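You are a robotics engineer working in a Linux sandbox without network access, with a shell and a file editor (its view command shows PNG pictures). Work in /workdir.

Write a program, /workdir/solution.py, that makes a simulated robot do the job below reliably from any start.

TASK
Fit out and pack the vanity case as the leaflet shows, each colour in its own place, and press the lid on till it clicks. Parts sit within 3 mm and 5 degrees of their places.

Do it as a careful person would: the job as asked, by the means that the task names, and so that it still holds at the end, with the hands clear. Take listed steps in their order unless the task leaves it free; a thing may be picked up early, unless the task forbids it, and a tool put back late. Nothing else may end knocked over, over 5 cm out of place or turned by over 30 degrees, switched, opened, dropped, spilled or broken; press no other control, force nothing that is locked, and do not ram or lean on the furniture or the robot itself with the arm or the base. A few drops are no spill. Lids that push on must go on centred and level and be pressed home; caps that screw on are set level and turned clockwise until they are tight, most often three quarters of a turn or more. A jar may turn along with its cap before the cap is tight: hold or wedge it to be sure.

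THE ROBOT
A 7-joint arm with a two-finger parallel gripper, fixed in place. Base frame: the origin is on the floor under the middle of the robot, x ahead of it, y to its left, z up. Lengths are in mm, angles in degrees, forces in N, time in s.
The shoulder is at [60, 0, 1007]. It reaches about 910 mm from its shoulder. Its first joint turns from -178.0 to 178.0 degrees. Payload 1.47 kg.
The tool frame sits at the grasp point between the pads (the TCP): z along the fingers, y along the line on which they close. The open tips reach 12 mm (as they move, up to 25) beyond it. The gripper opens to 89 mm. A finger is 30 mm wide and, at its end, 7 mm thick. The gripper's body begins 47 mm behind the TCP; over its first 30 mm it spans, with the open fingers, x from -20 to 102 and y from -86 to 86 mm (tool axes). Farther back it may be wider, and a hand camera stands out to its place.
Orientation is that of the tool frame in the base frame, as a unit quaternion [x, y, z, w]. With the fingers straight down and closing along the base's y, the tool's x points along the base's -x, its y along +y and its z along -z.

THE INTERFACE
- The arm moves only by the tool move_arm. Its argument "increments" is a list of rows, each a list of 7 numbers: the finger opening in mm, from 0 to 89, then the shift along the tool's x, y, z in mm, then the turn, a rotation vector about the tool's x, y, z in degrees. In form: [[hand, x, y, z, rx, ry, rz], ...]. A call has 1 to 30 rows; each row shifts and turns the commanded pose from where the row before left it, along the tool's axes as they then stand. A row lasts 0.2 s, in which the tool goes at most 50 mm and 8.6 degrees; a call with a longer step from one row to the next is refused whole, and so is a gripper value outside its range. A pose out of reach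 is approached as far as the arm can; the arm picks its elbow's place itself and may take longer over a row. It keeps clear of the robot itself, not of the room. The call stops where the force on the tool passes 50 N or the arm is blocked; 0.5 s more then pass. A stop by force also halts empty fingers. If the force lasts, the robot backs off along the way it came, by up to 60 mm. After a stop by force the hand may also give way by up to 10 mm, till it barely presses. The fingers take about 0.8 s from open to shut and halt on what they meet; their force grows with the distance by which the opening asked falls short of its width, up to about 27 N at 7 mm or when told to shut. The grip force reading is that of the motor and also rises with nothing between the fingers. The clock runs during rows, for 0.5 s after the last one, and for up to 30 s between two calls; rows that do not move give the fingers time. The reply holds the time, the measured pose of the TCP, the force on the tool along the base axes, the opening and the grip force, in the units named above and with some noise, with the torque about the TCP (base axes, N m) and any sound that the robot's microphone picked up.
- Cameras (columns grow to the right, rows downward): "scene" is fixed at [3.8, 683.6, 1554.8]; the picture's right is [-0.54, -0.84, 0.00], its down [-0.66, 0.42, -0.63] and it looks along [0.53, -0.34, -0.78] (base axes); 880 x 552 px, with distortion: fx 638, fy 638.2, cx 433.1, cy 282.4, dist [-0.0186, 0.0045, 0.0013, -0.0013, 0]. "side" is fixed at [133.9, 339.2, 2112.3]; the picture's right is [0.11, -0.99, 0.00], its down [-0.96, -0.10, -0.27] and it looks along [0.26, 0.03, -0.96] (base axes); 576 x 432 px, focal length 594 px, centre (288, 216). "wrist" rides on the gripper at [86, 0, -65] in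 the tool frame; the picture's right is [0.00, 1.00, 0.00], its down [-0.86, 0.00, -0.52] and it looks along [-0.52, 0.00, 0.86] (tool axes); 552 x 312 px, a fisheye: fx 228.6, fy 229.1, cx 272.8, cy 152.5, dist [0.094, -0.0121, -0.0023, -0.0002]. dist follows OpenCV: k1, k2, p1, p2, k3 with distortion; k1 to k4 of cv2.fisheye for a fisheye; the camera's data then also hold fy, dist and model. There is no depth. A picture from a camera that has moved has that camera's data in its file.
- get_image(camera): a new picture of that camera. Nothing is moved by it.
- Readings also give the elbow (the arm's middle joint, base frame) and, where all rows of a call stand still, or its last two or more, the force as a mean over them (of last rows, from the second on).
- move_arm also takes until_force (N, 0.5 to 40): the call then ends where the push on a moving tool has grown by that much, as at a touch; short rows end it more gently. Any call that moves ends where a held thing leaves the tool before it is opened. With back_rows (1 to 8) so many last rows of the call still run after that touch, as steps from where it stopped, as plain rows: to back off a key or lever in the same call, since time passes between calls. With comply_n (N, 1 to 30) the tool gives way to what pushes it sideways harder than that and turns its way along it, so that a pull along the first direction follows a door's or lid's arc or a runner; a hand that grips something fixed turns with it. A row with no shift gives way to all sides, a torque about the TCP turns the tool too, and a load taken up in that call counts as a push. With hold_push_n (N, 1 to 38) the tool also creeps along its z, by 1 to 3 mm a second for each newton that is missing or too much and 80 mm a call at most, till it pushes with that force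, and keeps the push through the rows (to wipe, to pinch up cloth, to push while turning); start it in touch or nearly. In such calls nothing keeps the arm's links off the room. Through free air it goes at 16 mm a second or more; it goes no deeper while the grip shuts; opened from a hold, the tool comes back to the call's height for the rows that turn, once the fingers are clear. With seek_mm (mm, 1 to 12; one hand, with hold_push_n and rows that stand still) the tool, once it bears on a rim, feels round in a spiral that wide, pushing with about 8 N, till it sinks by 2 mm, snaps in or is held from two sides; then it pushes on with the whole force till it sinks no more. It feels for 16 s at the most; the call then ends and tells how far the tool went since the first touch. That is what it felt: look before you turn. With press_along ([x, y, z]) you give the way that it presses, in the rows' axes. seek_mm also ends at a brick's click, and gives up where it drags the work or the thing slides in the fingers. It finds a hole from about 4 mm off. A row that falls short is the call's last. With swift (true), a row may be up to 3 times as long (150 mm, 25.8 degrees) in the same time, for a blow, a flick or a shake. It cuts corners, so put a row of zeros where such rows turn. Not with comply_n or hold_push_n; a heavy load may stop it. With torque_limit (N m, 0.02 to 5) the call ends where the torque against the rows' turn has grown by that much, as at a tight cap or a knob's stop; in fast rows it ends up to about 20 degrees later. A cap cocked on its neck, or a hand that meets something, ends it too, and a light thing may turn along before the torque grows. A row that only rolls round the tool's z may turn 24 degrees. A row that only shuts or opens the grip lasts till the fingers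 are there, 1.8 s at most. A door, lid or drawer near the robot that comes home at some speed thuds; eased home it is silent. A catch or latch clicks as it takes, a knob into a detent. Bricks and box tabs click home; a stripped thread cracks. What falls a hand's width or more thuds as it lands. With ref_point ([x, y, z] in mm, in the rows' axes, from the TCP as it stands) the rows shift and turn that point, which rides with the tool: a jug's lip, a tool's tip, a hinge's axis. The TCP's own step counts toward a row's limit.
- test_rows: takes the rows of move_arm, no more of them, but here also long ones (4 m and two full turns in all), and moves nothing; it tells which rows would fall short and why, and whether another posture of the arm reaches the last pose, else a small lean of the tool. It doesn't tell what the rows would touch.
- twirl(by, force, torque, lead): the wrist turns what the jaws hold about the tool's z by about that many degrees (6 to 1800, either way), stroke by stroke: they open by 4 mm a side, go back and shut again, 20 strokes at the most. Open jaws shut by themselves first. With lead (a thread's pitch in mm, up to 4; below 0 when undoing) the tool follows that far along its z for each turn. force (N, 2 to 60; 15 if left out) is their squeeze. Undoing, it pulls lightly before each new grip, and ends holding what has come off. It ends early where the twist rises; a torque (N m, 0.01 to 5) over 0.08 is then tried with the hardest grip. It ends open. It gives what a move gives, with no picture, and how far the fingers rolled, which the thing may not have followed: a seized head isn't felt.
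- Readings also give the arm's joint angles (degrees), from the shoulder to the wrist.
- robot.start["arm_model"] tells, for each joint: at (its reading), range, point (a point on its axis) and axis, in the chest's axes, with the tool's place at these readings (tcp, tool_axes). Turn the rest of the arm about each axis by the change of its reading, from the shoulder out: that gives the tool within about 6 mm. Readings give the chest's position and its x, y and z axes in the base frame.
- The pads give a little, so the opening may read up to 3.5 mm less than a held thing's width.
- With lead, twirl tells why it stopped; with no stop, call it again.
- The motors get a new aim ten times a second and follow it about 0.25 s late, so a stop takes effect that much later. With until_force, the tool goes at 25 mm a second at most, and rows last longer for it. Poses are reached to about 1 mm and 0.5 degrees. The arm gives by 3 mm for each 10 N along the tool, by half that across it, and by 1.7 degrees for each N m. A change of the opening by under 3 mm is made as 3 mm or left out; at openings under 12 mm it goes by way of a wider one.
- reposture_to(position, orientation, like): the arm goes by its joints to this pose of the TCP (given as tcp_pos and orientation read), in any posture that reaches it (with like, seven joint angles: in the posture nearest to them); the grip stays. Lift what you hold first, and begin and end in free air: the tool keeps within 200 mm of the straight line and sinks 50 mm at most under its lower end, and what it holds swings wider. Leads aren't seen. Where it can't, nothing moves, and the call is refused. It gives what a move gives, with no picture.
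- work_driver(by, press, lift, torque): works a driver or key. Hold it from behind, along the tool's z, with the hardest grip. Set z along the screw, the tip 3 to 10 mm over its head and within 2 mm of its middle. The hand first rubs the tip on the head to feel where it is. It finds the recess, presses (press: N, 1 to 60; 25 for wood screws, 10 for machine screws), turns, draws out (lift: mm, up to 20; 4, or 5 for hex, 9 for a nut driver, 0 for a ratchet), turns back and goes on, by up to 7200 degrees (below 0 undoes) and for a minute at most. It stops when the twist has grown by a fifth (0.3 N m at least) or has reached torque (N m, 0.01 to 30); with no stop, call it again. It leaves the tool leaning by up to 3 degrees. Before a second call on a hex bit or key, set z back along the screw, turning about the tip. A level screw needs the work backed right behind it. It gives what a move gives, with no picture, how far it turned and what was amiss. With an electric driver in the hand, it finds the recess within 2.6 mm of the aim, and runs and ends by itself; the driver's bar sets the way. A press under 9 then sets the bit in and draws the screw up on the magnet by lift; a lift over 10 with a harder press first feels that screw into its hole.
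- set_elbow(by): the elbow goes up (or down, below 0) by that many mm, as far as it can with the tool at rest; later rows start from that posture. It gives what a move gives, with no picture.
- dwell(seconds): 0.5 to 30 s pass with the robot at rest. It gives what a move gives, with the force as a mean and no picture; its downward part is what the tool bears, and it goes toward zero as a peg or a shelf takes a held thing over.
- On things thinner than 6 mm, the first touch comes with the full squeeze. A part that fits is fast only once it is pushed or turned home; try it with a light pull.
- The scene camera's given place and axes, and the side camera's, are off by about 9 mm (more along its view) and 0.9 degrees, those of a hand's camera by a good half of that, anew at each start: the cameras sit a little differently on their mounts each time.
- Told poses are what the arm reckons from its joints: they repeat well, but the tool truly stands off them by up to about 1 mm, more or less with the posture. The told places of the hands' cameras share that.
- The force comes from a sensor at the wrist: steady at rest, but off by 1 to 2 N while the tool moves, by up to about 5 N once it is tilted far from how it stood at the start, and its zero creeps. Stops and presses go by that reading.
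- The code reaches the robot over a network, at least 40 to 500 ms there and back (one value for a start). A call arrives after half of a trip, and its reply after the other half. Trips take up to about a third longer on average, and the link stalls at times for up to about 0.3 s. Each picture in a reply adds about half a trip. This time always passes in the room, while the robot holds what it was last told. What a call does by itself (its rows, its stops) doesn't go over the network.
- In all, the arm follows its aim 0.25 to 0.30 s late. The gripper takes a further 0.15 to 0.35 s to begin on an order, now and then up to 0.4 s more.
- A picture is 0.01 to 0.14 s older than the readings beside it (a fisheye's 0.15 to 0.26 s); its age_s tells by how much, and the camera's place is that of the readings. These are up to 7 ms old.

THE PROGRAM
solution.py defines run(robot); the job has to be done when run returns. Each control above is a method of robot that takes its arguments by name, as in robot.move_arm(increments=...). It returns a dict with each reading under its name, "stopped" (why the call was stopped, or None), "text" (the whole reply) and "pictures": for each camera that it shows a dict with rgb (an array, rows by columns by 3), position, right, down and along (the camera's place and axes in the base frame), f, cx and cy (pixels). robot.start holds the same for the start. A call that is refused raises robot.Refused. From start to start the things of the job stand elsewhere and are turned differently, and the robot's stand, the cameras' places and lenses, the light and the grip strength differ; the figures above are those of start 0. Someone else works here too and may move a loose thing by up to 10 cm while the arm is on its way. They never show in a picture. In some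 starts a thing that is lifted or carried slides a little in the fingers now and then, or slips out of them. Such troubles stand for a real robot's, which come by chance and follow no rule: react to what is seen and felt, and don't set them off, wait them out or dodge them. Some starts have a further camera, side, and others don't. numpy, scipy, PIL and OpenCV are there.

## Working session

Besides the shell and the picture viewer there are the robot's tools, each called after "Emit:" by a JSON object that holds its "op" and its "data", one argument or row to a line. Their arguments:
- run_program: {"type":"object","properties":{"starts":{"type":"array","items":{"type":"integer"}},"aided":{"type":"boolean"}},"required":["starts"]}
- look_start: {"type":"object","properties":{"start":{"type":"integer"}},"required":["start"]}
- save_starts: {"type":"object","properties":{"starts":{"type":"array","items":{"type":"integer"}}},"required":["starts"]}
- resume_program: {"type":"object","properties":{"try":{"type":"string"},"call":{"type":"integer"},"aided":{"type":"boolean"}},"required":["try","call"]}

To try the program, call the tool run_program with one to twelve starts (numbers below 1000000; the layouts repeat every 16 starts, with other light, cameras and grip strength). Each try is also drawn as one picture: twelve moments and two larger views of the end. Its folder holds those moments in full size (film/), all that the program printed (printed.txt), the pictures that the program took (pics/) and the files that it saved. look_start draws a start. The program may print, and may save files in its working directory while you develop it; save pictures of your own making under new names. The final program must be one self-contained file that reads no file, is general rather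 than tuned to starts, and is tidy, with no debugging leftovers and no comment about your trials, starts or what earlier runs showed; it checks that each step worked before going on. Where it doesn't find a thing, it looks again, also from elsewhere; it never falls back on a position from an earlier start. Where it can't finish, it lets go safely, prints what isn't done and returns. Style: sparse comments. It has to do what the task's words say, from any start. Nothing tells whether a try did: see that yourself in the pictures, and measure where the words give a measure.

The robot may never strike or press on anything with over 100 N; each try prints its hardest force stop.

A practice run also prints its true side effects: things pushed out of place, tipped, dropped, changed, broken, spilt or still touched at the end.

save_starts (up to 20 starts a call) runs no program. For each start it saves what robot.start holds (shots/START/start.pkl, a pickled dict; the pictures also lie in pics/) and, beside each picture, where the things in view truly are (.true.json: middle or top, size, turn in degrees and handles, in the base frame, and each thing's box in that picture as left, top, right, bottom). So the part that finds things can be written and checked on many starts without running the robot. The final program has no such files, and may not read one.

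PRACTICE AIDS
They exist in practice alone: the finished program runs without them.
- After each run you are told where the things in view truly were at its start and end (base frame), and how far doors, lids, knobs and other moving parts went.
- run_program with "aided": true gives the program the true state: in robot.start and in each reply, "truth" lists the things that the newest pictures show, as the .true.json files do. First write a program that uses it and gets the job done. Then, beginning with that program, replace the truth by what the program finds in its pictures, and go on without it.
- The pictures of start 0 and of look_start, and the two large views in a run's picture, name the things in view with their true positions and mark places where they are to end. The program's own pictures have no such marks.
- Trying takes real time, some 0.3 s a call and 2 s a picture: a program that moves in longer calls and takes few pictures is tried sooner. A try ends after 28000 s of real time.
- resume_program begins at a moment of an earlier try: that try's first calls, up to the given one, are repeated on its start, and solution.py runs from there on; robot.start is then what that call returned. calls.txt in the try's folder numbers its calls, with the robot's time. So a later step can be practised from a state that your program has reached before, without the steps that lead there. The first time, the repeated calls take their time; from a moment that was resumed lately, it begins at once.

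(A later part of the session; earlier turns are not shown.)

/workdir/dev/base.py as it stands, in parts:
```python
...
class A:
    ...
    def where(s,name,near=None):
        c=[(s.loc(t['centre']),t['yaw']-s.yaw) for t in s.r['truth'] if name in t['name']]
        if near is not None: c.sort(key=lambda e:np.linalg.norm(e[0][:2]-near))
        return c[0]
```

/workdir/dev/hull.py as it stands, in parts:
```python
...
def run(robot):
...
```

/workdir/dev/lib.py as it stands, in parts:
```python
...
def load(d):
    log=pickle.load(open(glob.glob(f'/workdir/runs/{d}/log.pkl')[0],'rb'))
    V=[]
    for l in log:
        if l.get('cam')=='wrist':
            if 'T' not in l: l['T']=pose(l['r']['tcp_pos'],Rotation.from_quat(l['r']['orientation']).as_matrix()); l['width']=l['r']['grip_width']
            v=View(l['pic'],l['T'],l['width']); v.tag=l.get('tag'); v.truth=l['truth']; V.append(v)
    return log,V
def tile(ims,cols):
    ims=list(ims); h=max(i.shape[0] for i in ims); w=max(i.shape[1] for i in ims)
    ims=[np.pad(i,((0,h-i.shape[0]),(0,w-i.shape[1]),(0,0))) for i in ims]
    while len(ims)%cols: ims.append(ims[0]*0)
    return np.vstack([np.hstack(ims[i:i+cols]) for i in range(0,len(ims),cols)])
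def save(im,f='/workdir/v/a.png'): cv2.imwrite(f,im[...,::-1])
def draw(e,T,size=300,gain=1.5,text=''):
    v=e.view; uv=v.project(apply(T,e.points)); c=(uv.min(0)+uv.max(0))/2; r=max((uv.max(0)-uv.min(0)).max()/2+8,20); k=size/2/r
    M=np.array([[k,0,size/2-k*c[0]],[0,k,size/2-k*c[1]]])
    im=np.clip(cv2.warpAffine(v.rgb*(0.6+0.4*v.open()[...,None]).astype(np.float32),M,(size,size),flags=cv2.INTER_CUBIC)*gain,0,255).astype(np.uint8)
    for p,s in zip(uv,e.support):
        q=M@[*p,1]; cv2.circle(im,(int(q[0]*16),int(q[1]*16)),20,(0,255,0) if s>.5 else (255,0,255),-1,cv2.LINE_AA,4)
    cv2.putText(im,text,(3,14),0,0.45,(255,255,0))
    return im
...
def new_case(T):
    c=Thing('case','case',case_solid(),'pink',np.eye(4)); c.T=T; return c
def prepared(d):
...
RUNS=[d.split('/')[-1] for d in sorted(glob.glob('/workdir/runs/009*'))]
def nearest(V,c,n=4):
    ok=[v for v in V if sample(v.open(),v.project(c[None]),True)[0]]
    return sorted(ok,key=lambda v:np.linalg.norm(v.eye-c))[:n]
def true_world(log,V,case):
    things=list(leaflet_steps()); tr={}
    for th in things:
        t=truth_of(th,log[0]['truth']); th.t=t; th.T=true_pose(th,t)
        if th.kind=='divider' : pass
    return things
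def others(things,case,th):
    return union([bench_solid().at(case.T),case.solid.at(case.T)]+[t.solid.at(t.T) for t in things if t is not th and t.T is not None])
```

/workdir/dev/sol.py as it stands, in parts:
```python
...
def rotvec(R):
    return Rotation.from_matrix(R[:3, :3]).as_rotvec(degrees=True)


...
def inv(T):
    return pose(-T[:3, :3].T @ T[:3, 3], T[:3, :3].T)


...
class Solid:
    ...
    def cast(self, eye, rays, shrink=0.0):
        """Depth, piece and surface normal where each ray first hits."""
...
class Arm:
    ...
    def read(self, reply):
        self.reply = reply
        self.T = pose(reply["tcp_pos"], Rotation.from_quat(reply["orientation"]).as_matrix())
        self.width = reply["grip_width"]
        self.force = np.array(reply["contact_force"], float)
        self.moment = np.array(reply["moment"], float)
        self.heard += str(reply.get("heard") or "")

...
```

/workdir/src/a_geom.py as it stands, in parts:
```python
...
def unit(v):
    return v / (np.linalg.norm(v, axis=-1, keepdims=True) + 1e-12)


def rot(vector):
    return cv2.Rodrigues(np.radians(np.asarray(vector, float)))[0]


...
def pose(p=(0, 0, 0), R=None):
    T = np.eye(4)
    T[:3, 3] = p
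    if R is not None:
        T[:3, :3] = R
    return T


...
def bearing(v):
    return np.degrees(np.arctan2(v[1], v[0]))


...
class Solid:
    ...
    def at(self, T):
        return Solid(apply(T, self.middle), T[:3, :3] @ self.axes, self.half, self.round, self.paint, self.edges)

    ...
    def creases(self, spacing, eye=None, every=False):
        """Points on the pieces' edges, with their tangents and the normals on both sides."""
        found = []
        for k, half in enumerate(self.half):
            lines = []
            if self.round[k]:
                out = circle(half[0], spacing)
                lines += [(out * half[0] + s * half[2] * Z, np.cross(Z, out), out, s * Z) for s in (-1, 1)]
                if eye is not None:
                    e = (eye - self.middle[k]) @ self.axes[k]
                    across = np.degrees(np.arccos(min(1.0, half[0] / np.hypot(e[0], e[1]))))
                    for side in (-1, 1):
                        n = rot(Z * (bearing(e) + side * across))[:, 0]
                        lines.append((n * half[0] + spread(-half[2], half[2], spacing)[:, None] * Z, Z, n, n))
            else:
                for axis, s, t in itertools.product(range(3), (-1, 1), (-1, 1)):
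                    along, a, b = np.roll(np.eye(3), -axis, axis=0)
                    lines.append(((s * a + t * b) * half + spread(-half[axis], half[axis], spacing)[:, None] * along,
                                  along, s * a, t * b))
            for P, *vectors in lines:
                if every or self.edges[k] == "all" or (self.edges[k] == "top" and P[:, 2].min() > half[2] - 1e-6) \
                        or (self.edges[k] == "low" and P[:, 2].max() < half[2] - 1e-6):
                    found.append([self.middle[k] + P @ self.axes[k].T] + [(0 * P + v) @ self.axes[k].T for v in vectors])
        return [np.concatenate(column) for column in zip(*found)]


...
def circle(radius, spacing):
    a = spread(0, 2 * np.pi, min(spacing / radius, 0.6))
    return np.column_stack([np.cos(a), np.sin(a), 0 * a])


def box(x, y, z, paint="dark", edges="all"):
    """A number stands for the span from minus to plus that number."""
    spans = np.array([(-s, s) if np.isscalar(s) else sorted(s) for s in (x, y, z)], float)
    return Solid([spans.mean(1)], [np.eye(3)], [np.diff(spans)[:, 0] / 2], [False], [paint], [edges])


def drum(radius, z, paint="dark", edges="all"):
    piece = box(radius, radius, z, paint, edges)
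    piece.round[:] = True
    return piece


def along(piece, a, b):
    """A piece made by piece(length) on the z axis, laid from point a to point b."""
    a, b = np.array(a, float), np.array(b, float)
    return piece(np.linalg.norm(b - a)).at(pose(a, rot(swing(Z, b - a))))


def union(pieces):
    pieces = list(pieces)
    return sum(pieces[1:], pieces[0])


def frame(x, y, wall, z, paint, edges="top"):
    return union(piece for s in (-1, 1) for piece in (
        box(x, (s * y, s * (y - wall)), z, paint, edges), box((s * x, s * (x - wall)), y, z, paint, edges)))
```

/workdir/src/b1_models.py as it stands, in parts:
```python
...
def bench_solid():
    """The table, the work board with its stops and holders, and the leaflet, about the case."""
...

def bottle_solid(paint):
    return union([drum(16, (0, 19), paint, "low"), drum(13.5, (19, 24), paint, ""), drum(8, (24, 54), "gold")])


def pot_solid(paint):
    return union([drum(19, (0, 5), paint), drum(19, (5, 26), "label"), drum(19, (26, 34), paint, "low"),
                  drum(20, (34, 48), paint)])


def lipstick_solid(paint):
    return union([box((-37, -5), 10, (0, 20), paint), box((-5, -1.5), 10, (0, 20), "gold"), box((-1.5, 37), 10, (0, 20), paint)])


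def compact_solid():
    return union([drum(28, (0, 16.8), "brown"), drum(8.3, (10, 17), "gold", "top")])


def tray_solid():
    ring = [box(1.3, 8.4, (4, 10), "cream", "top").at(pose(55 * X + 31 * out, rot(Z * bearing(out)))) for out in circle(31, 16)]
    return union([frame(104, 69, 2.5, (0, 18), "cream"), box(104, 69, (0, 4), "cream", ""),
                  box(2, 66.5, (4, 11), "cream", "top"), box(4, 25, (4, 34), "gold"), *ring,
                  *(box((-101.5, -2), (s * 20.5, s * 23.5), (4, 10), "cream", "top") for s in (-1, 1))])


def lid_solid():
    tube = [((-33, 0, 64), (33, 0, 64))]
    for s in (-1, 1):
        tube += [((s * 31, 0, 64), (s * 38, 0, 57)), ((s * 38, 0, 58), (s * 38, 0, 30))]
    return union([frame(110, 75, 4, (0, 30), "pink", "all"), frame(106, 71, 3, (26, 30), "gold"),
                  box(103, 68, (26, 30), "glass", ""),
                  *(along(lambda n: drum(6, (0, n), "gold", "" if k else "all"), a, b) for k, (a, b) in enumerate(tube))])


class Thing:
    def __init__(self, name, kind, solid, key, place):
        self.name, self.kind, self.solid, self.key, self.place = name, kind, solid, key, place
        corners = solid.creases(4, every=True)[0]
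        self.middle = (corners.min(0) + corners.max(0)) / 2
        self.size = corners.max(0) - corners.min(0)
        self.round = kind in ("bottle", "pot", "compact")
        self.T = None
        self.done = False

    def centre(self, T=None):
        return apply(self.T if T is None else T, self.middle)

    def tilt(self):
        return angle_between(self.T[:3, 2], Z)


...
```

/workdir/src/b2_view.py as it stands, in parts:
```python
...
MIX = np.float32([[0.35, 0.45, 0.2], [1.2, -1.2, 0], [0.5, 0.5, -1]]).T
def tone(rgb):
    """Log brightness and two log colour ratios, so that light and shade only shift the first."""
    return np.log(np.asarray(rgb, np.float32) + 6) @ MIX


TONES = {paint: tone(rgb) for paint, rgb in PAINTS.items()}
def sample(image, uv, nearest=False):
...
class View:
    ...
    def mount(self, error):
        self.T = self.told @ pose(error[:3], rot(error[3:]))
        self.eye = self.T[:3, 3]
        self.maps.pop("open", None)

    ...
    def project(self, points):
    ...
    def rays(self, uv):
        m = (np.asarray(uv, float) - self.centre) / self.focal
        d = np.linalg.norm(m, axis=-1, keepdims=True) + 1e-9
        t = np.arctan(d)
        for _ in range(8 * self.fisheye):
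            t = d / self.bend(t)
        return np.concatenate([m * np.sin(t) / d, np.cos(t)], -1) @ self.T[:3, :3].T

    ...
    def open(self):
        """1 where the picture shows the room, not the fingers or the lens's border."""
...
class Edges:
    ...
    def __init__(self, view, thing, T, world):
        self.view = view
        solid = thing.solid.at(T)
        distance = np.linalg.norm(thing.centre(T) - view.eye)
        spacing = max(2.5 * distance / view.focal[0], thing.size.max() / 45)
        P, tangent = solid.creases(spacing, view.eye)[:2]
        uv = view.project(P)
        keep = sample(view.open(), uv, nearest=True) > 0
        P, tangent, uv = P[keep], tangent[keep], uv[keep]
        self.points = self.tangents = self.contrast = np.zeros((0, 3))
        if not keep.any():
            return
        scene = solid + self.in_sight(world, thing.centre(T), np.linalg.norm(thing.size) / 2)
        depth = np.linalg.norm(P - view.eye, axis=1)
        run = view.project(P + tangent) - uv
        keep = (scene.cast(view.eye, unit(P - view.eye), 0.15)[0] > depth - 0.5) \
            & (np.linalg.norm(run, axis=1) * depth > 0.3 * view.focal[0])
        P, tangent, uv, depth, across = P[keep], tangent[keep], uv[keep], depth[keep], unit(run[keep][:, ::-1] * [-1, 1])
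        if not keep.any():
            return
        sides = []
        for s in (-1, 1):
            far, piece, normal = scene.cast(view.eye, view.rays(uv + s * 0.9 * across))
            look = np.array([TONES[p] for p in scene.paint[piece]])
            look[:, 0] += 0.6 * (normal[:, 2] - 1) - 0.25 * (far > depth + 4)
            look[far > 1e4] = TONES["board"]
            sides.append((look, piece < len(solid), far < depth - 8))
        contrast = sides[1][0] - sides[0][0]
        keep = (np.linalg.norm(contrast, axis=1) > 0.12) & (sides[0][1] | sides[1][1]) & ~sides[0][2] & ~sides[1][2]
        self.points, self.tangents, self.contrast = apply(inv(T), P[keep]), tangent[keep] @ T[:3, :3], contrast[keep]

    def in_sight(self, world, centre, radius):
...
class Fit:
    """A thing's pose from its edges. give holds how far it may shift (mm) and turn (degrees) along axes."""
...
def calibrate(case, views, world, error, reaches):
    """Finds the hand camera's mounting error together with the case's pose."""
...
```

View /workdir/v/a.png

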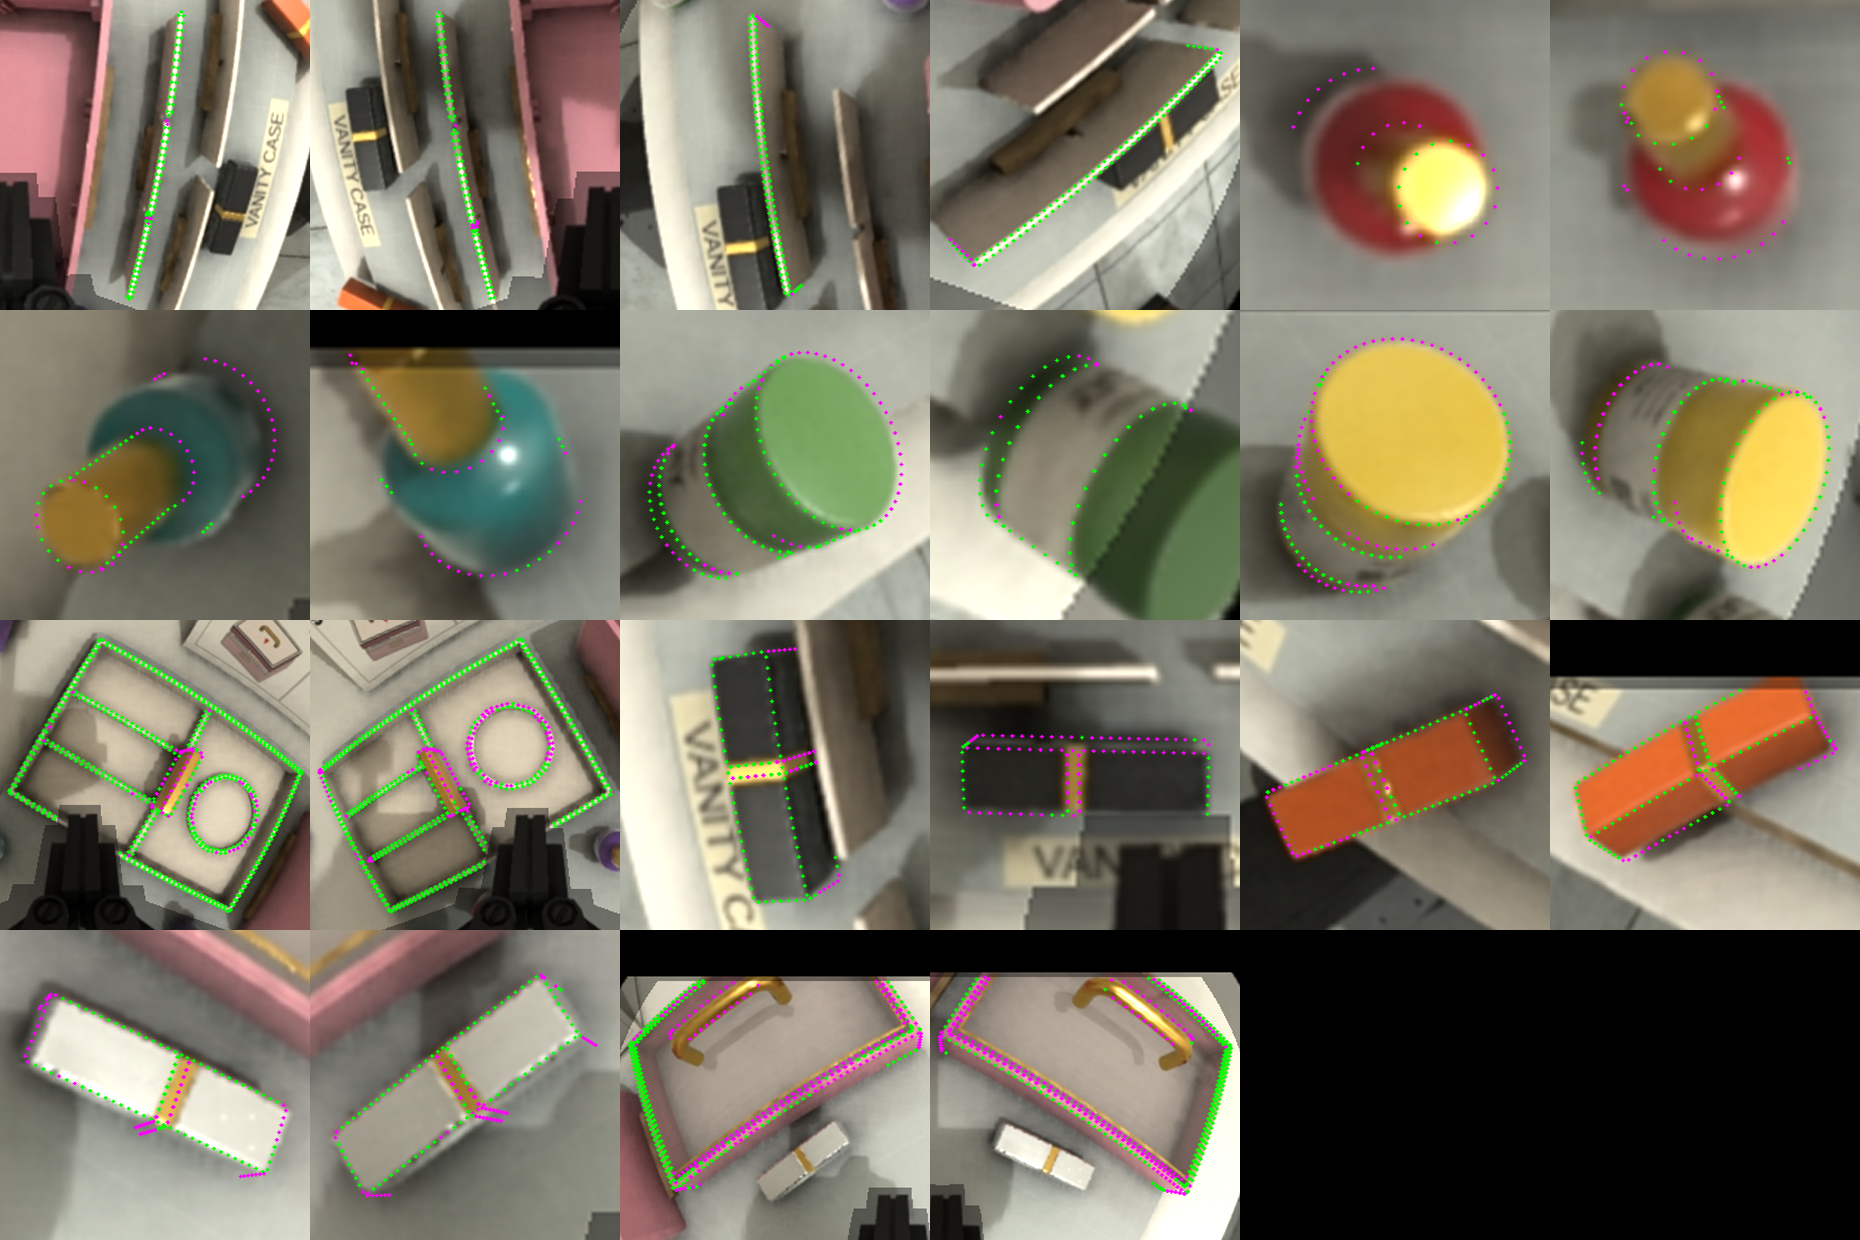

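```bash
cd /workdir; python3 - <<'E'
s=open('src/b2_view.py').read()
s=s.replace('''        P, tangent = solid.creases(spacing, view.eye)[:2]
        uv = view.project(P)
        keep = sample(view.open(), uv, nearest=True) > 0
        P, tangent, uv = P[keep], tangent[keep], uv[keep]
''','''        P, tangent, _, _, pieces = solid.creases(spacing, view.eye)
        uv = view.project(P)
        keep = sample(view.open(), uv, nearest=True) > 0
        P, tangent, uv, smooth = P[keep], tangent[keep], uv[keep], solid.edges[pieces[keep]] == "outline"
''')
s=s.replace('''        P, tangent, uv, depth, across = P[keep], tangent[keep], uv[keep], depth[keep], unit(run[keep][:, ::-1] * [-1, 1])
''','''        P, tangent, uv, depth, smooth = P[keep], tangent[keep], uv[keep], depth[keep], smooth[keep]
        across = unit(run[keep][:, ::-1] * [-1, 1])
''')
s=s.replace('''& (sides[0][1] | sides[1][1]) & ~sides[0][2] & ~sides[1][2]
''','''& (sides[0][1] | sides[1][1]) & ~sides[0][2] & ~sides[1][2]
        keep &= ~(smooth & sides[0][1] & sides[1][1])
''')
open('src/b2_view.py','w').write(s)
s=open('src/a_geom.py').read()
s=s.replace('''                if every or self.edges[k] == "all" or (self.edges[k] == "top" and P[:, 2].min() > half[2] - 1e-6) \\
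                        or (self.edges[k] == "low" and P[:, 2].max() < half[2] - 1e-6):
                    found.append([self.middle[k] + P @ self.axes[k].T] + [(0 * P + v) @ self.axes[k].T for v in vectors])
''','''                if every or self.edges[k] in ("all", "outline") or (self.edges[k] == "top" and P[:, 2].min() > half[2] - 1e-6):
                    found.append([self.middle[k] + P @ self.axes[k].T, *((0 * P + v) @ self.axes[k].T for v in vectors),
                                  np.full(len(P), k)])
''').replace("with their tangents and the normals on both sides.","with their tangents, the normals on both sides and their pieces.")
open('src/a_geom.py','w').write(s)
E
cat > dev/tune.py <<'E'
from lib import *
kind=sys.argv[1]
def bottle(p,c): return union([drum(15,(0,p['z0']),c,""),drum(p['r'],(p['z0'],p['z1']),c,"outline"),drum(p['r2'],(p['z1'],p['z2']),c,"outline"),drum(p['rc'],(p['z2'],p['h']),"gold")])
def pot(p,c): return union([drum(p['r0'],(p['z0'],p['z1']),c),drum(p['r'],(p['z1'],p['z2']),"label"),drum(p['r'],(p['z2'],p['z3']),c,"outline"),drum(p['rc'],(p['z3'],p['h']),c)])
def lipstick(p,c): 
    w=p['w']; z=(10-w,10+w); return union([box((-p['l'],p['a']),w,z,c),box((p['a'],p['b']),w,z,"gold"),box((p['b'],p['l']),w,z,c)])
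def compact(p,c): return union([drum(p['r'],(p['z0'],p['h']),"brown"),drum(p['rd'],(10,p['h']+.2),"gold","top")])
def tray(p,c):
    ring=[box(p['rw'],8.2,(p['f'],p['rz']),"cream","top").at(pose(p['rx']*X+p['rr']*out,rot(Z*bearing(out)))) for out in circle(31,16)]
    return union([frame(p['x'],p['y'],p['w'],(0,p['h']),"cream"),box(103,68,(0,p['f']),"cream",""),box(p['cw'],67,(p['f'],p['cz']),"cream","top"),box(p['tx'],p['ty'],(p['t0'],p['tz']),"gold"),*ring,*(box((-102,-1),(s*(p['sy']-p['sw']),s*(p['sy']+p['sw'])),(p['f'],p['sz']),"cream","top") for s in (-1,1))])
def lid(p,c):
    tube=[((-p['b'],0,p['bz']),(p['b'],0,p['bz']))]
    for s in (-1,1): tube+=[((s*(p['b']-2),0,p['bz']),(s*p['l'],0,p['lz'])),((s*p['l'],0,p['lz']+2),(s*p['l'],0,p['h']))]
    return union([frame(p['x'],p['y'],p['w'],(p['z0'],p['h']),"pink","all"),frame(p['x']-p['w'],p['y']-p['w'],p['tw'],(p['h']-3,p['th']),"gold"),box(104,69,(p['h']-3,p['h']-.3),"glass",""),*(along(lambda n:drum(p['r'],(0,n),"gold","outline"),a,b) for a,b in tube)])
P={'bottle':dict(z0=12,r=15.5,z1=19,r2=12,z2=26,rc=7.7,h=53.5),'pot':dict(r0=18.5,z0=0.5,z1=5,r=19,z2=26,z3=34,rc=19.5,h=47.5),'lipstick':dict(w=9.5,l=36.5,a=-5,b=-1.5),'compact':dict(r=27.5,z0=.5,h=16.5,rd=8.5),
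'tray':dict(x=104,y=69,w=2.5,h=18,f=4,cw=2,cz=11,tx=4,ty=25,tz=34,t0=10,rw=1.3,rz=10,rx=55,rr=31,sy=22,sw=1.5,sz=10),'lid':dict(x=110,y=75,w=4,h=30,z0=0,tw=3,th=30,b=30,bz=62,l=38,lz=54,r=6)}[kind]
if len(sys.argv)>2: P.update(eval(sys.argv[2]))
ex=[]
for d in RUNS:
    log,V,case=prepared(d); things=true_world(log,V,case); n=0
    for th in things:
        if th.kind==kind and th.t.get('tilt',0) in (0,90) and n<(2 if d in RUNS[::2] else 1):
            T=th.T.copy(); T[2,3]=case.T[2,3]+(0 if th.t['foot_top_z'][0]>750 else -18); n+=1
            ex.append([th,T,nearest(V,th.centre(),2 if kind in('lid','tray') else 3),others(things,case,th)])
log,V=load('004_start5'); C=pose([528.4,244.6,757.8],rot(Z*-45)); case=new_case(C)
e,q=calibrate(case,V[:13],bench_solid().at(C),np.zeros(6),(10,8,6,4,2.5,1.5,1,1))
for v in V: v.mount(e)
log[0]['truth']=pickle.load(open('/workdir/runs/009_start21/log.pkl','rb'))[0]['truth']
things=true_world(log,V,case)
for th in things:
    if th.kind==kind and not th.t.get('tilt',0):
        T=th.T.copy(); T[2,3]=case.T[2,3]; ex.append([th,T,nearest(V,th.centre(),5),others(things,case,th)])
if kind in ('lid','tray'): ex=ex[::2]+ex[-1:]
def score(p,keep=False):
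    q=[]
    for x in ex:
        th,T,vs,W=x; th.solid=globals()[kind](p,th.name.split()[0])
        f=Fit(th,T,vs,W,give=(50,50,.05,.02,.02,30),reaches=(3,2,1,1) if keep else (1,))
        if keep: x[1]=f.T
        q.append(f.quality)
    return np.mean(q)
score(P,True); best=score(P)
for step in (1,.5,.25):
    for k in P:
        for s in (1,-1):
            moved=False
            for _ in range(4):
                Q=dict(P); Q[k]+=s*step*(2 if 'z' in k or k=='t0' else 1); sc=score(Q)
                if sc>best+3e-4: best,P,moved=sc,Q,True
                else: break
            if moved: break
    score(P,True); best=score(P)
print(kind,round(best,3),{k:round(v,2) for k,v in P.items()})
E
export OMP_NUM_THREADS=1; (for k in bottle pot lipstick compact; do python3 dev/tune.py $k; done) > /tmp/o1 2>&1 & (sleep 2; for k in lid tray; do python3 dev/tune.py $k; done) > /tmp/o2 2>&1; wait; cat /tmp/o1 /tmp/o2
```

```text
bottle 0.767 {'z0': 20.5, 'r': 15.0, 'z1': 21.0, 'r2': 9.75, 'z2': 28, 'rc': 7.45, 'h': 53.5}
pot 0.677 {'r0': 14.0, 'z0': 2.5, 'z1': 5, 'r': 19.0, 'z2': 27.0, 'z3': 28, 'rc': 19.5, 'h': 47.25}
lipstick 0.659 {'w': 9.25, 'l': 36.25, 'a': -6, 'b': -0.25}
compact 0.627 {'r': 27.0, 'z0': -1.0, 'h': 16.5, 'rd': 7.75}
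lid 0.6 {'x': 109.75, 'y': 74.75, 'w': 5.75, 'h': 30.5, 'z0': 1.5, 'tw': 3, 'th': 29, 'b': 30, 'bz': 62, 'l': 38, 'lz': 54, 'r': 6}
tray 0.752 {'x': 104, 'y': 69, 'w': 3.0, 'h': 18.5, 'f': 4, 'cw': 2, 'cz': 12.0, 'tx': 3, 'ty': 24.25, 'tz': 36, 't0': 13.0, 'rw': 1.55, 'rz': 9.5, 'rx': 56, 'rr': 31, 'sy': 22, 'sw': 1.5, 'sz': 10}
```

```bash
cd /workdir; python3 - <<'E'
s=open('src/b1_models.py').read()
a=s.index('def bottle_solid'); b=s.index('class Thing')
s=s[:a]+'''def bottle_solid(paint):
    return union([drum(15.5, (0, 18), paint, ""), drum(15, (18, 21), paint, "outline"),
                  drum(10, (21, 28), paint, ""), drum(7.5, (28, 53.5), "gold")])


def pot_solid(paint):
    return union([drum(18.5, (0.5, 5), paint, "outline"), drum(19, (5, 27), "label"), drum(19.5, (27, 47.4), paint)])


def lipstick_solid(paint):
    return union(box(x, 9.3, (0.7, 19.3), p) for x, p in (((-36.3, -5.7), paint), ((-5.7, -0.5), "gold"), ((-0.5, 36.3), paint)))


def compact_solid():
    return union([drum(27.2, (0, 16.5), "brown"), drum(8, (10, 16.7), "gold", "top")])


def tray_solid():
    ring = [box(1.5, 8.3, (4, 10), "cream", "top").at(pose(55.5 * X + 31 * out, rot(Z * bearing(out)))) for out in circle(31, 16)]
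    return union([frame(104, 69, 3, (0, 18.3), "cream"), box(103, 68, (0, 4), "cream", ""),
                  box(2, 67, (4, 12), "cream", "top"), box(3.5, 24.5, (12, 34.5), "gold", "outline"), *ring,
                  *(box((-102, -1), (s * 20.5, s * 23.5), (4, 10), "cream", "top") for s in (-1, 1))])


def lid_solid():
    tube = [((-30, 0, 63), (30, 0, 63))]
    for s in (-1, 1):
        tube += [((s * 28, 0, 63), (s * 38, 0, 54)), ((s * 38, 0, 56), (s * 38, 0, 30))]
    return union([frame(109.8, 74.8, 5.5, (0.5, 30), "pink", "all"), frame(104.3, 69.3, 3, (27, 30), "gold"),
                  box(104, 69, (27, 29.7), "glass", ""), *(along(lambda n: drum(6, (0, n), "gold", "outline"), a, b) for a, b in tube)])


'''+s[b:]
open('src/b1_models.py','w').write(s)
E
cat > dev/t4.py <<'E'
from lib import *
log,V=load('004_start5'); C=pose([528.4,244.6,757.8],rot(Z*-45)); case=new_case(C)
e,q=calibrate(case,V[:13],bench_solid().at(C),np.zeros(6),(10,8,6,4,2.5,1.5,1,1)); print(e,q,case.T[:3,3])
for v in V: v.mount(e)
log[0]['truth']=pickle.load(open('/workdir/runs/009_start21/log.pkl','rb'))[0]['truth']
things=true_world(log,V,case); ims=[]
for th in things:
    if th.t.get('tilt',0) not in (0,90): continue
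    f=Fit(th,th.T,nearest(V,th.centre(),6),others(things,case,th))
    print(th.name,(th.centre(f.T)-th.centre()),rotvec(f.T@inv(th.T)),round(f.quality,2),f.count)
    if th.name in ('tray','lid'): ims+=[draw(e,f.T,620,1.2) for e in f.edges[:3]]
save(tile(ims,3))
E
python3 dev/t4.py
```

```text
[ 6.05  2.79  1.7  -0.59 -0.28  0.06] 0.75922189666354 [528.62 244.06 756.74]
long divider [-0.02 -1.75 -0.66] [-2.53  2.59 -0.09] 0.68 679
left short divider [ 0.93 -0.74 -0.44] [-1.27  1.2  -0.09] 0.72 563
right short divider [ 0.19 -0.52 -0.62] [-1.5   1.31 -0.01] 0.77 534
red bottle [ 1.   -0.41 -1.61] [-0.    0.95  3.64] 0.67 332
purple bottle [ 1.09  0.11 -1.63] [ 1.33  0.03 -6.58] 0.72 401
teal bottle [ 0.59  0.13 -2.43] [ 0.21  0.21 -3.  ] 0.73 447
green pot [ 0.84 -0.66 -0.97] [-0.72  0.01 -7.85] 0.51 681
blue pot [ 1.25 -0.63 -0.84] [-0.02  0.8   0.63] 0.5 782
yellow pot [ 1.02  0.15 -1.15] [-0.23  1.66  0.56] 0.57 657
tray [ 1.26 -0.71 -1.17] [-0.06  0.1  -0.03] 0.72 2720
orange lipstick [ 1.2  -0.35 -1.39] [ 0.66 -1.04 -0.56] 0.69 676
silver lipstick [ 0.81  0.29 -0.65] [-0.64 -1.21 -0.61] 0.51 973
compact [ 0.35 -0.93 -1.53] [ 1.16 -0.6   5.91] 0.56 465
lid [ 0.85 -0.59 -1.28] [-0.04 -0.06 -0.24] 0.58 2283
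```

View /workdir/v/a.png

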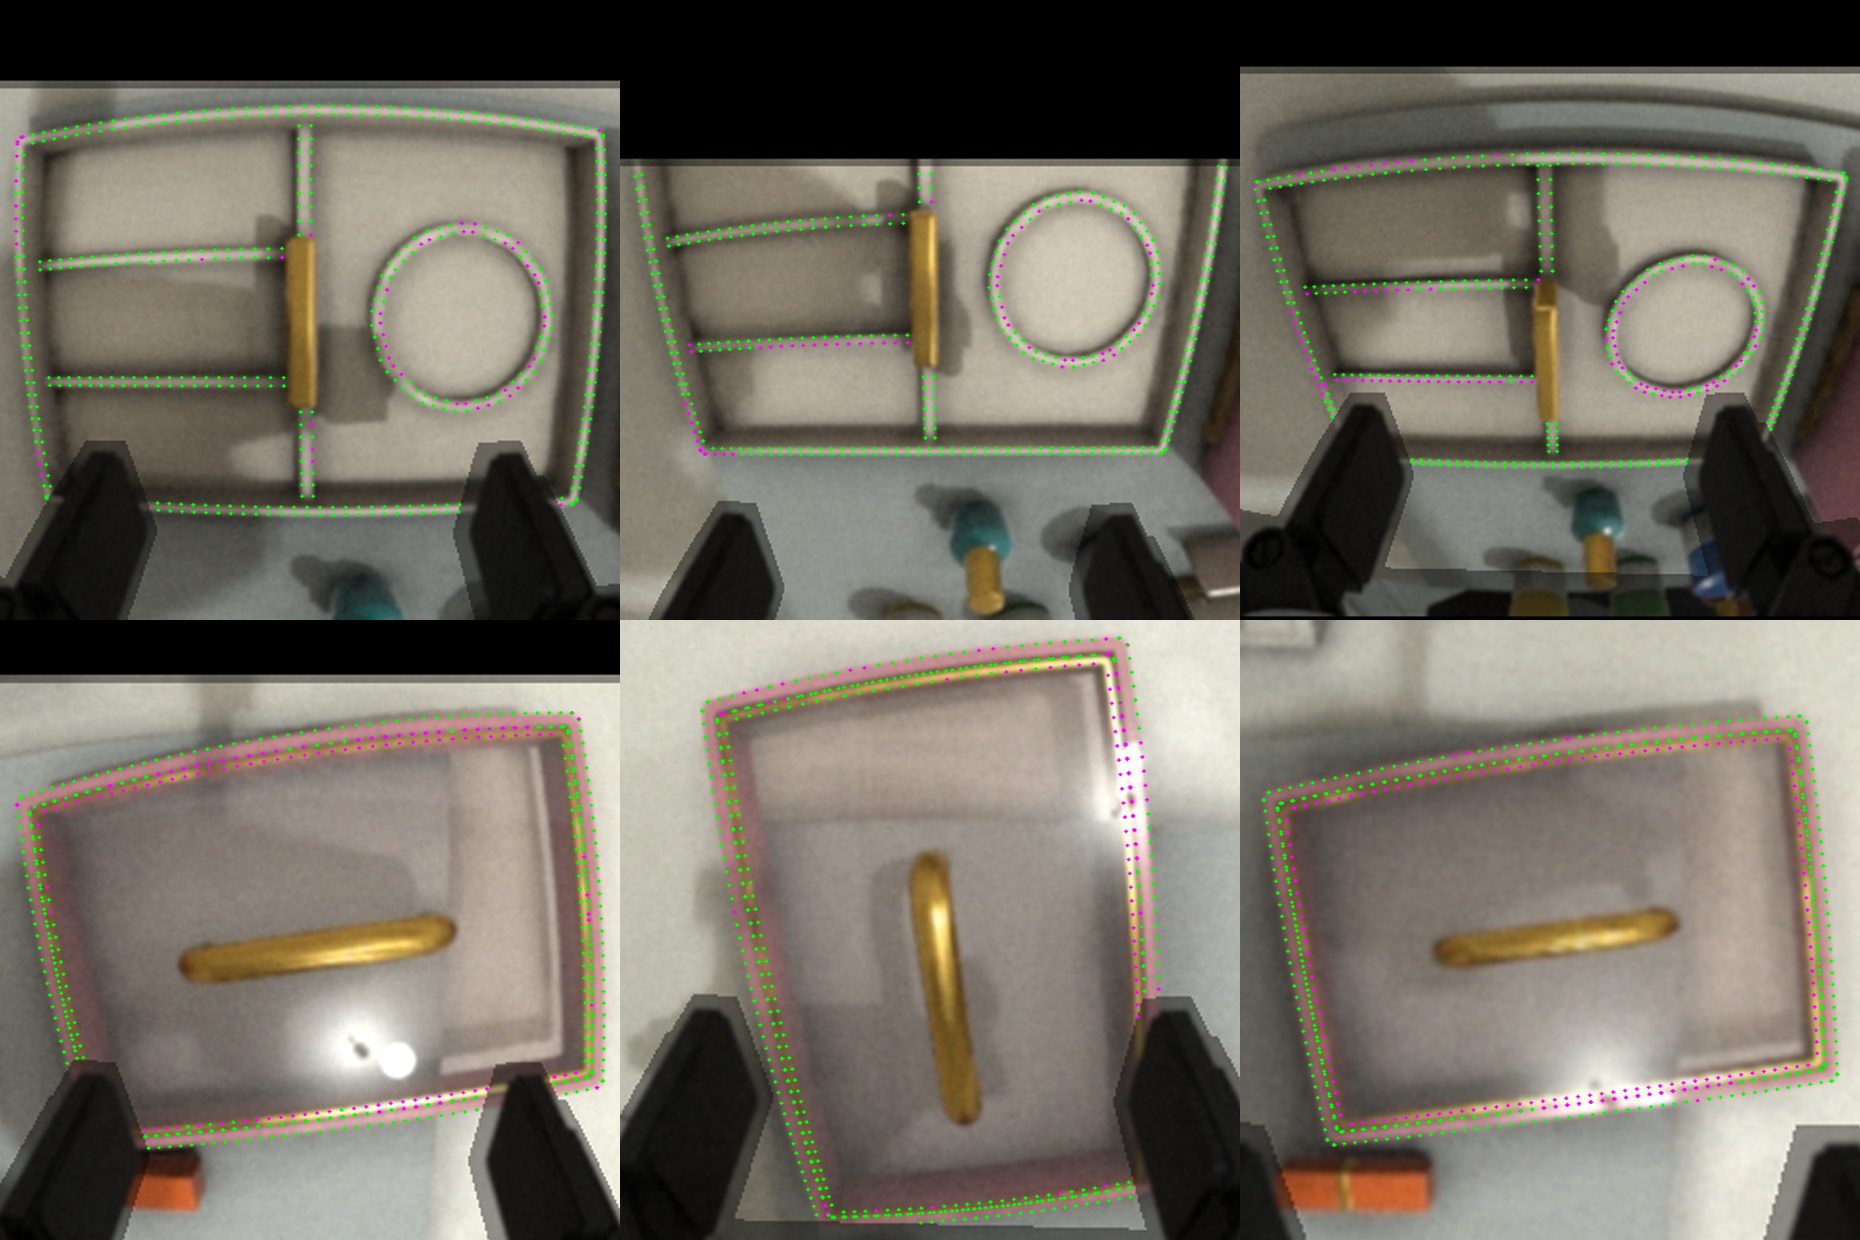

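```bash
cd /workdir; export OMP_NUM_THREADS=1; python3 - <<'E'
s=open('src/b2_view.py').read()
s=s.replace("sides.append((look, piece < len(solid), far < depth - 8))","sides.append((look, piece < len(solid), far < depth - 8, scene.paint[piece]))")
s=s.replace("keep &= ~(smooth & sides[0][1] & sides[1][1])","keep &= ~(smooth & (sides[0][3] == sides[1][3]))")
open('src/b2_view.py','w').write(s)
E
cat > dev/t5.py <<'E'
from lib import *
S={}
for d in RUNS:
    log,V,case=prepared(d); things=true_world(log,V,case)
    things=[t for t in things if t.t.get('tilt',0) in (0,90)]
    for th in things: th.T=Fit(th,th.T,nearest(V,th.centre()),others(things,case,th)).T
    W=others(things,case,None); R={}
    for v in V[3:10]:
        g=np.stack(np.meshgrid(np.arange(60,492,2.),np.arange(6,306,2.)),-1); r=v.rays(g.reshape(-1,2))
        out=[W.cast(v.eye,r[i:i+4000]) for i in range(0,len(r),4000)]
        dep,pc,n=[np.concatenate(x) for x in zip(*out)]
        name=np.where(dep<1e4,np.char.add(W.paint[pc],np.where(n[:,2]>.7,'','_side')),'none').reshape(g.shape[:2])
        rgb=sample(v.rgb,g); op=sample(v.open(),g,True)
        for k in np.unique(name):
            m=cv2.erode(((name==k)&(op>0)).astype(np.uint8),np.ones((2,2) if 'gold' in k or 'side' in k else (3,3)))>0
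            R.setdefault(k,[]).append(tone(rgb[m]))
    R={k:np.concatenate(x) for k,x in R.items()}; b=np.median(R['board'],0); print(d,b)
    for k in R:
        if len(R[k])>10: S.setdefault(k,[]).append(R[k]-b)
for k in sorted(S):
    a=np.concatenate(S[k]); m=np.median(a,0); ref=TONES['board']+m
    print(f'{k:12}',m,np.percentile(a,10,0),np.percentile(a,90,0),'between',np.std([np.median(x,0) for x in S[k]],0),(np.exp(ref@np.linalg.inv(MIX))-6).round())
E
python3 dev/t5.py > /tmp/o1 2>&1 & python3 dev/tune.py lid "dict(x=109.8,y=74.8,w=5.5,h=30,z0=.5,bz=63)"; wait; cat /tmp/o1
```

```text
lid 0.663 {'x': 109.8, 'y': 74.8, 'w': 5.5, 'h': 30.5, 'z0': 0.5, 'tw': 5, 'th': 31, 'b': 29, 'bz': 61, 'l': 38.75, 'lz': 54, 'r': 5.5}
009_start16 [ 4.91 -0.06 -0.02]
009_start17 [ 4.76 -0.    0.  ]
009_start19 [4.68 0.04 0.06]
009_start20 [ 4.65 -0.01  0.06]
009_start21 [4.69 0.06 0.1 ]
009_start22 [4.84 0.06 0.12]
009_start23 [4.02 0.   0.09]
009_start24 [4.8  0.01 0.05]
black        [-0.85  0.03  0.01] [-1.29  0.   -0.02] [-0.14  0.06  0.07] between [0.13 0.01 0.01] [49. 49. 48.]
black_side   [-1.15  0.02  0.03] [-1.41 -0.01 -0.01] [-0.7   0.07  0.1 ] between [0.15 0.02 0.02] [35. 35. 33.]
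blue         [-0.28 -0.34 -0.51] [-0.65 -0.44 -0.62] [-0.01 -0.25 -0.42] between [0.19 0.01 0.03] [ 68.  95. 136.]
blue_side    [-0.58 -0.2  -0.36] [-0.79 -0.36 -0.52] [-0.27 -0.05 -0.14] between [0.04 0.03 0.04] [54. 67. 87.]
board        [0. 0. 0.] [-0.47 -0.02 -0.01] [0.28 0.04 0.06] between [0. 0. 0.] [120. 124. 120.]
brown        [-0.4   0.39  0.28] [-0.53  0.13  0.07] [0.17 0.46 0.35] between [0.09 0.05 0.03] [101.  74.  63.]
brown_side   [-0.84  0.24  0.2 ] [-1.05  0.16  0.12] [-0.55  0.33  0.25] between [0.08 0.03 0.02] [57. 47. 41.]
cream        [0.19 0.08 0.09] [-0.08  0.07  0.08] [0.31 0.1  0.11] between [0.05 0.01 0.01] [154. 149. 135.]
cream_side   [-0.3   0.1   0.12] [-0.63  0.01  0.02] [-0.09  0.15  0.19] between [0.04 0.01 0.01] [94. 89. 79.]
glass        [0.09 0.1  0.06] [-0.2   0.08  0.04] [0.21 0.18 0.09] between [0.03 0.   0.  ] [139. 132. 126.]
gold         [-0.11  0.29  0.77] [-0.38  0.15  0.19] [0.48 0.34 0.91] between [0.08 0.01 0.04] [144. 115.  56.]
gold_side    [-0.34  0.3   0.72] [-0.62  0.18  0.3 ] [-0.12  0.38  0.91] between [0.07 0.01 0.06] [113.  90.  45.]
green        [-0.13 -0.35  0.3 ] [-0.4  -0.4   0.11] [ 0.26 -0.17  0.35] between [0.05 0.02 0.01] [ 94. 132.  80.]
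green_side   [-0.54 -0.26  0.26] [-0.75 -0.35  0.15] [-0.27 -0.14  0.32] between [0.07 0.02 0.02] [63. 82. 53.]
label_side   [-0.36  0.05  0.09] [-0.66  0.01  0.05] [-0.01  0.09  0.15] between [0.07 0.01 0.01] [85. 84. 76.]
none         [-0.01 -0.01 -0.  ] [-0.71 -0.03 -0.02] [0.24 0.04 0.06] between [0.05 0.   0.01] [118. 123. 119.]
orange       [-0.06  0.8   0.87] [-0.45  0.52  0.4 ] [0.25 0.87 0.99] between [0.1  0.02 0.04] [197. 101.  55.]
orange_side  [-0.67  0.69  0.61] [-0.93  0.48  0.37] [-0.26  0.81  0.8 ] between [0.11 0.06 0.09] [94. 52. 35.]
paper_side   [0.17 0.06 0.06] [-0.17  0.04  0.05] [0.34 0.17 0.13] between [0.06 0.02 0.01] [150. 147. 137.]
pink         [-0.01  0.5   0.1 ] [-0.51  0.44  0.09] [0.13 0.54 0.14] between [0.03 0.02 0.01] [153. 103. 111.]
pink_side    [-0.39  0.56  0.13] [-0.88  0.39  0.11] [-0.12  0.75  0.2 ] between [0.03 0.02 0.  ] [107.  67.  73.]
purple       [-0.65  0.39 -0.36] [-0.87  0.28 -0.46] [-0.4   0.47 -0.28] between [0.07 0.06 0.04] [67. 48. 83.]
purple_side  [-0.69  0.16 -0.18] [-1.01  0.03 -0.34] [-0.26  0.3  -0.06] between [0.11 0.04 0.04] [60. 53. 67.]
red_side     [-0.78  0.42  0.2 ] [-1.17  0.16  0.09] [-0.33  0.78  0.34] between [0.11 0.1  0.05] [67. 47. 44.]
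silver       [0.41 0.03 0.02] [ 0.04  0.   -0.03] [0.83 0.04 0.05] between [0.15 0.01 0.01] [187. 189. 182.]
silver_side  [-0.05  0.01  0.02] [-0.32 -0.02 -0.01] [0.23 0.05 0.07] between [0.14 0.02 0.03] [115. 117. 112.]
table        [0.2  0.04 0.04] [-0.38  0.03 -0.27] [0.56 0.27 0.1 ] between [0.06 0.   0.  ] [152. 151. 143.]
teal_side    [-0.69 -0.25 -0.09] [-1.01 -0.58 -0.25] [-0.26 -0.08 -0.02] between [0.08 0.02 0.01] [49. 64. 61.]
wood         [-0.46  0.25  0.34] [-1.21  0.14  0.16] [-0.24  0.35  0.43] between [0.05 0.   0.01] [89. 74. 55.]
wood_side    [-0.49  0.17  0.15] [-1.39 -0.   -0.01] [-0.21  0.29  0.44] between [0.2  0.06 0.04] [80. 71. 63.]
yellow       [0.07 0.21 0.97] [-0.19  0.16  0.58] [0.37 0.23 1.09] between [0.12 0.01 0.04] [174. 150.  57.]
yellow_side  [-0.29  0.21  0.78] [-0.51  0.15  0.45] [-0.08  0.24  0.99] between [0.08 0.01 0.04] [115.  99.  45.]
```

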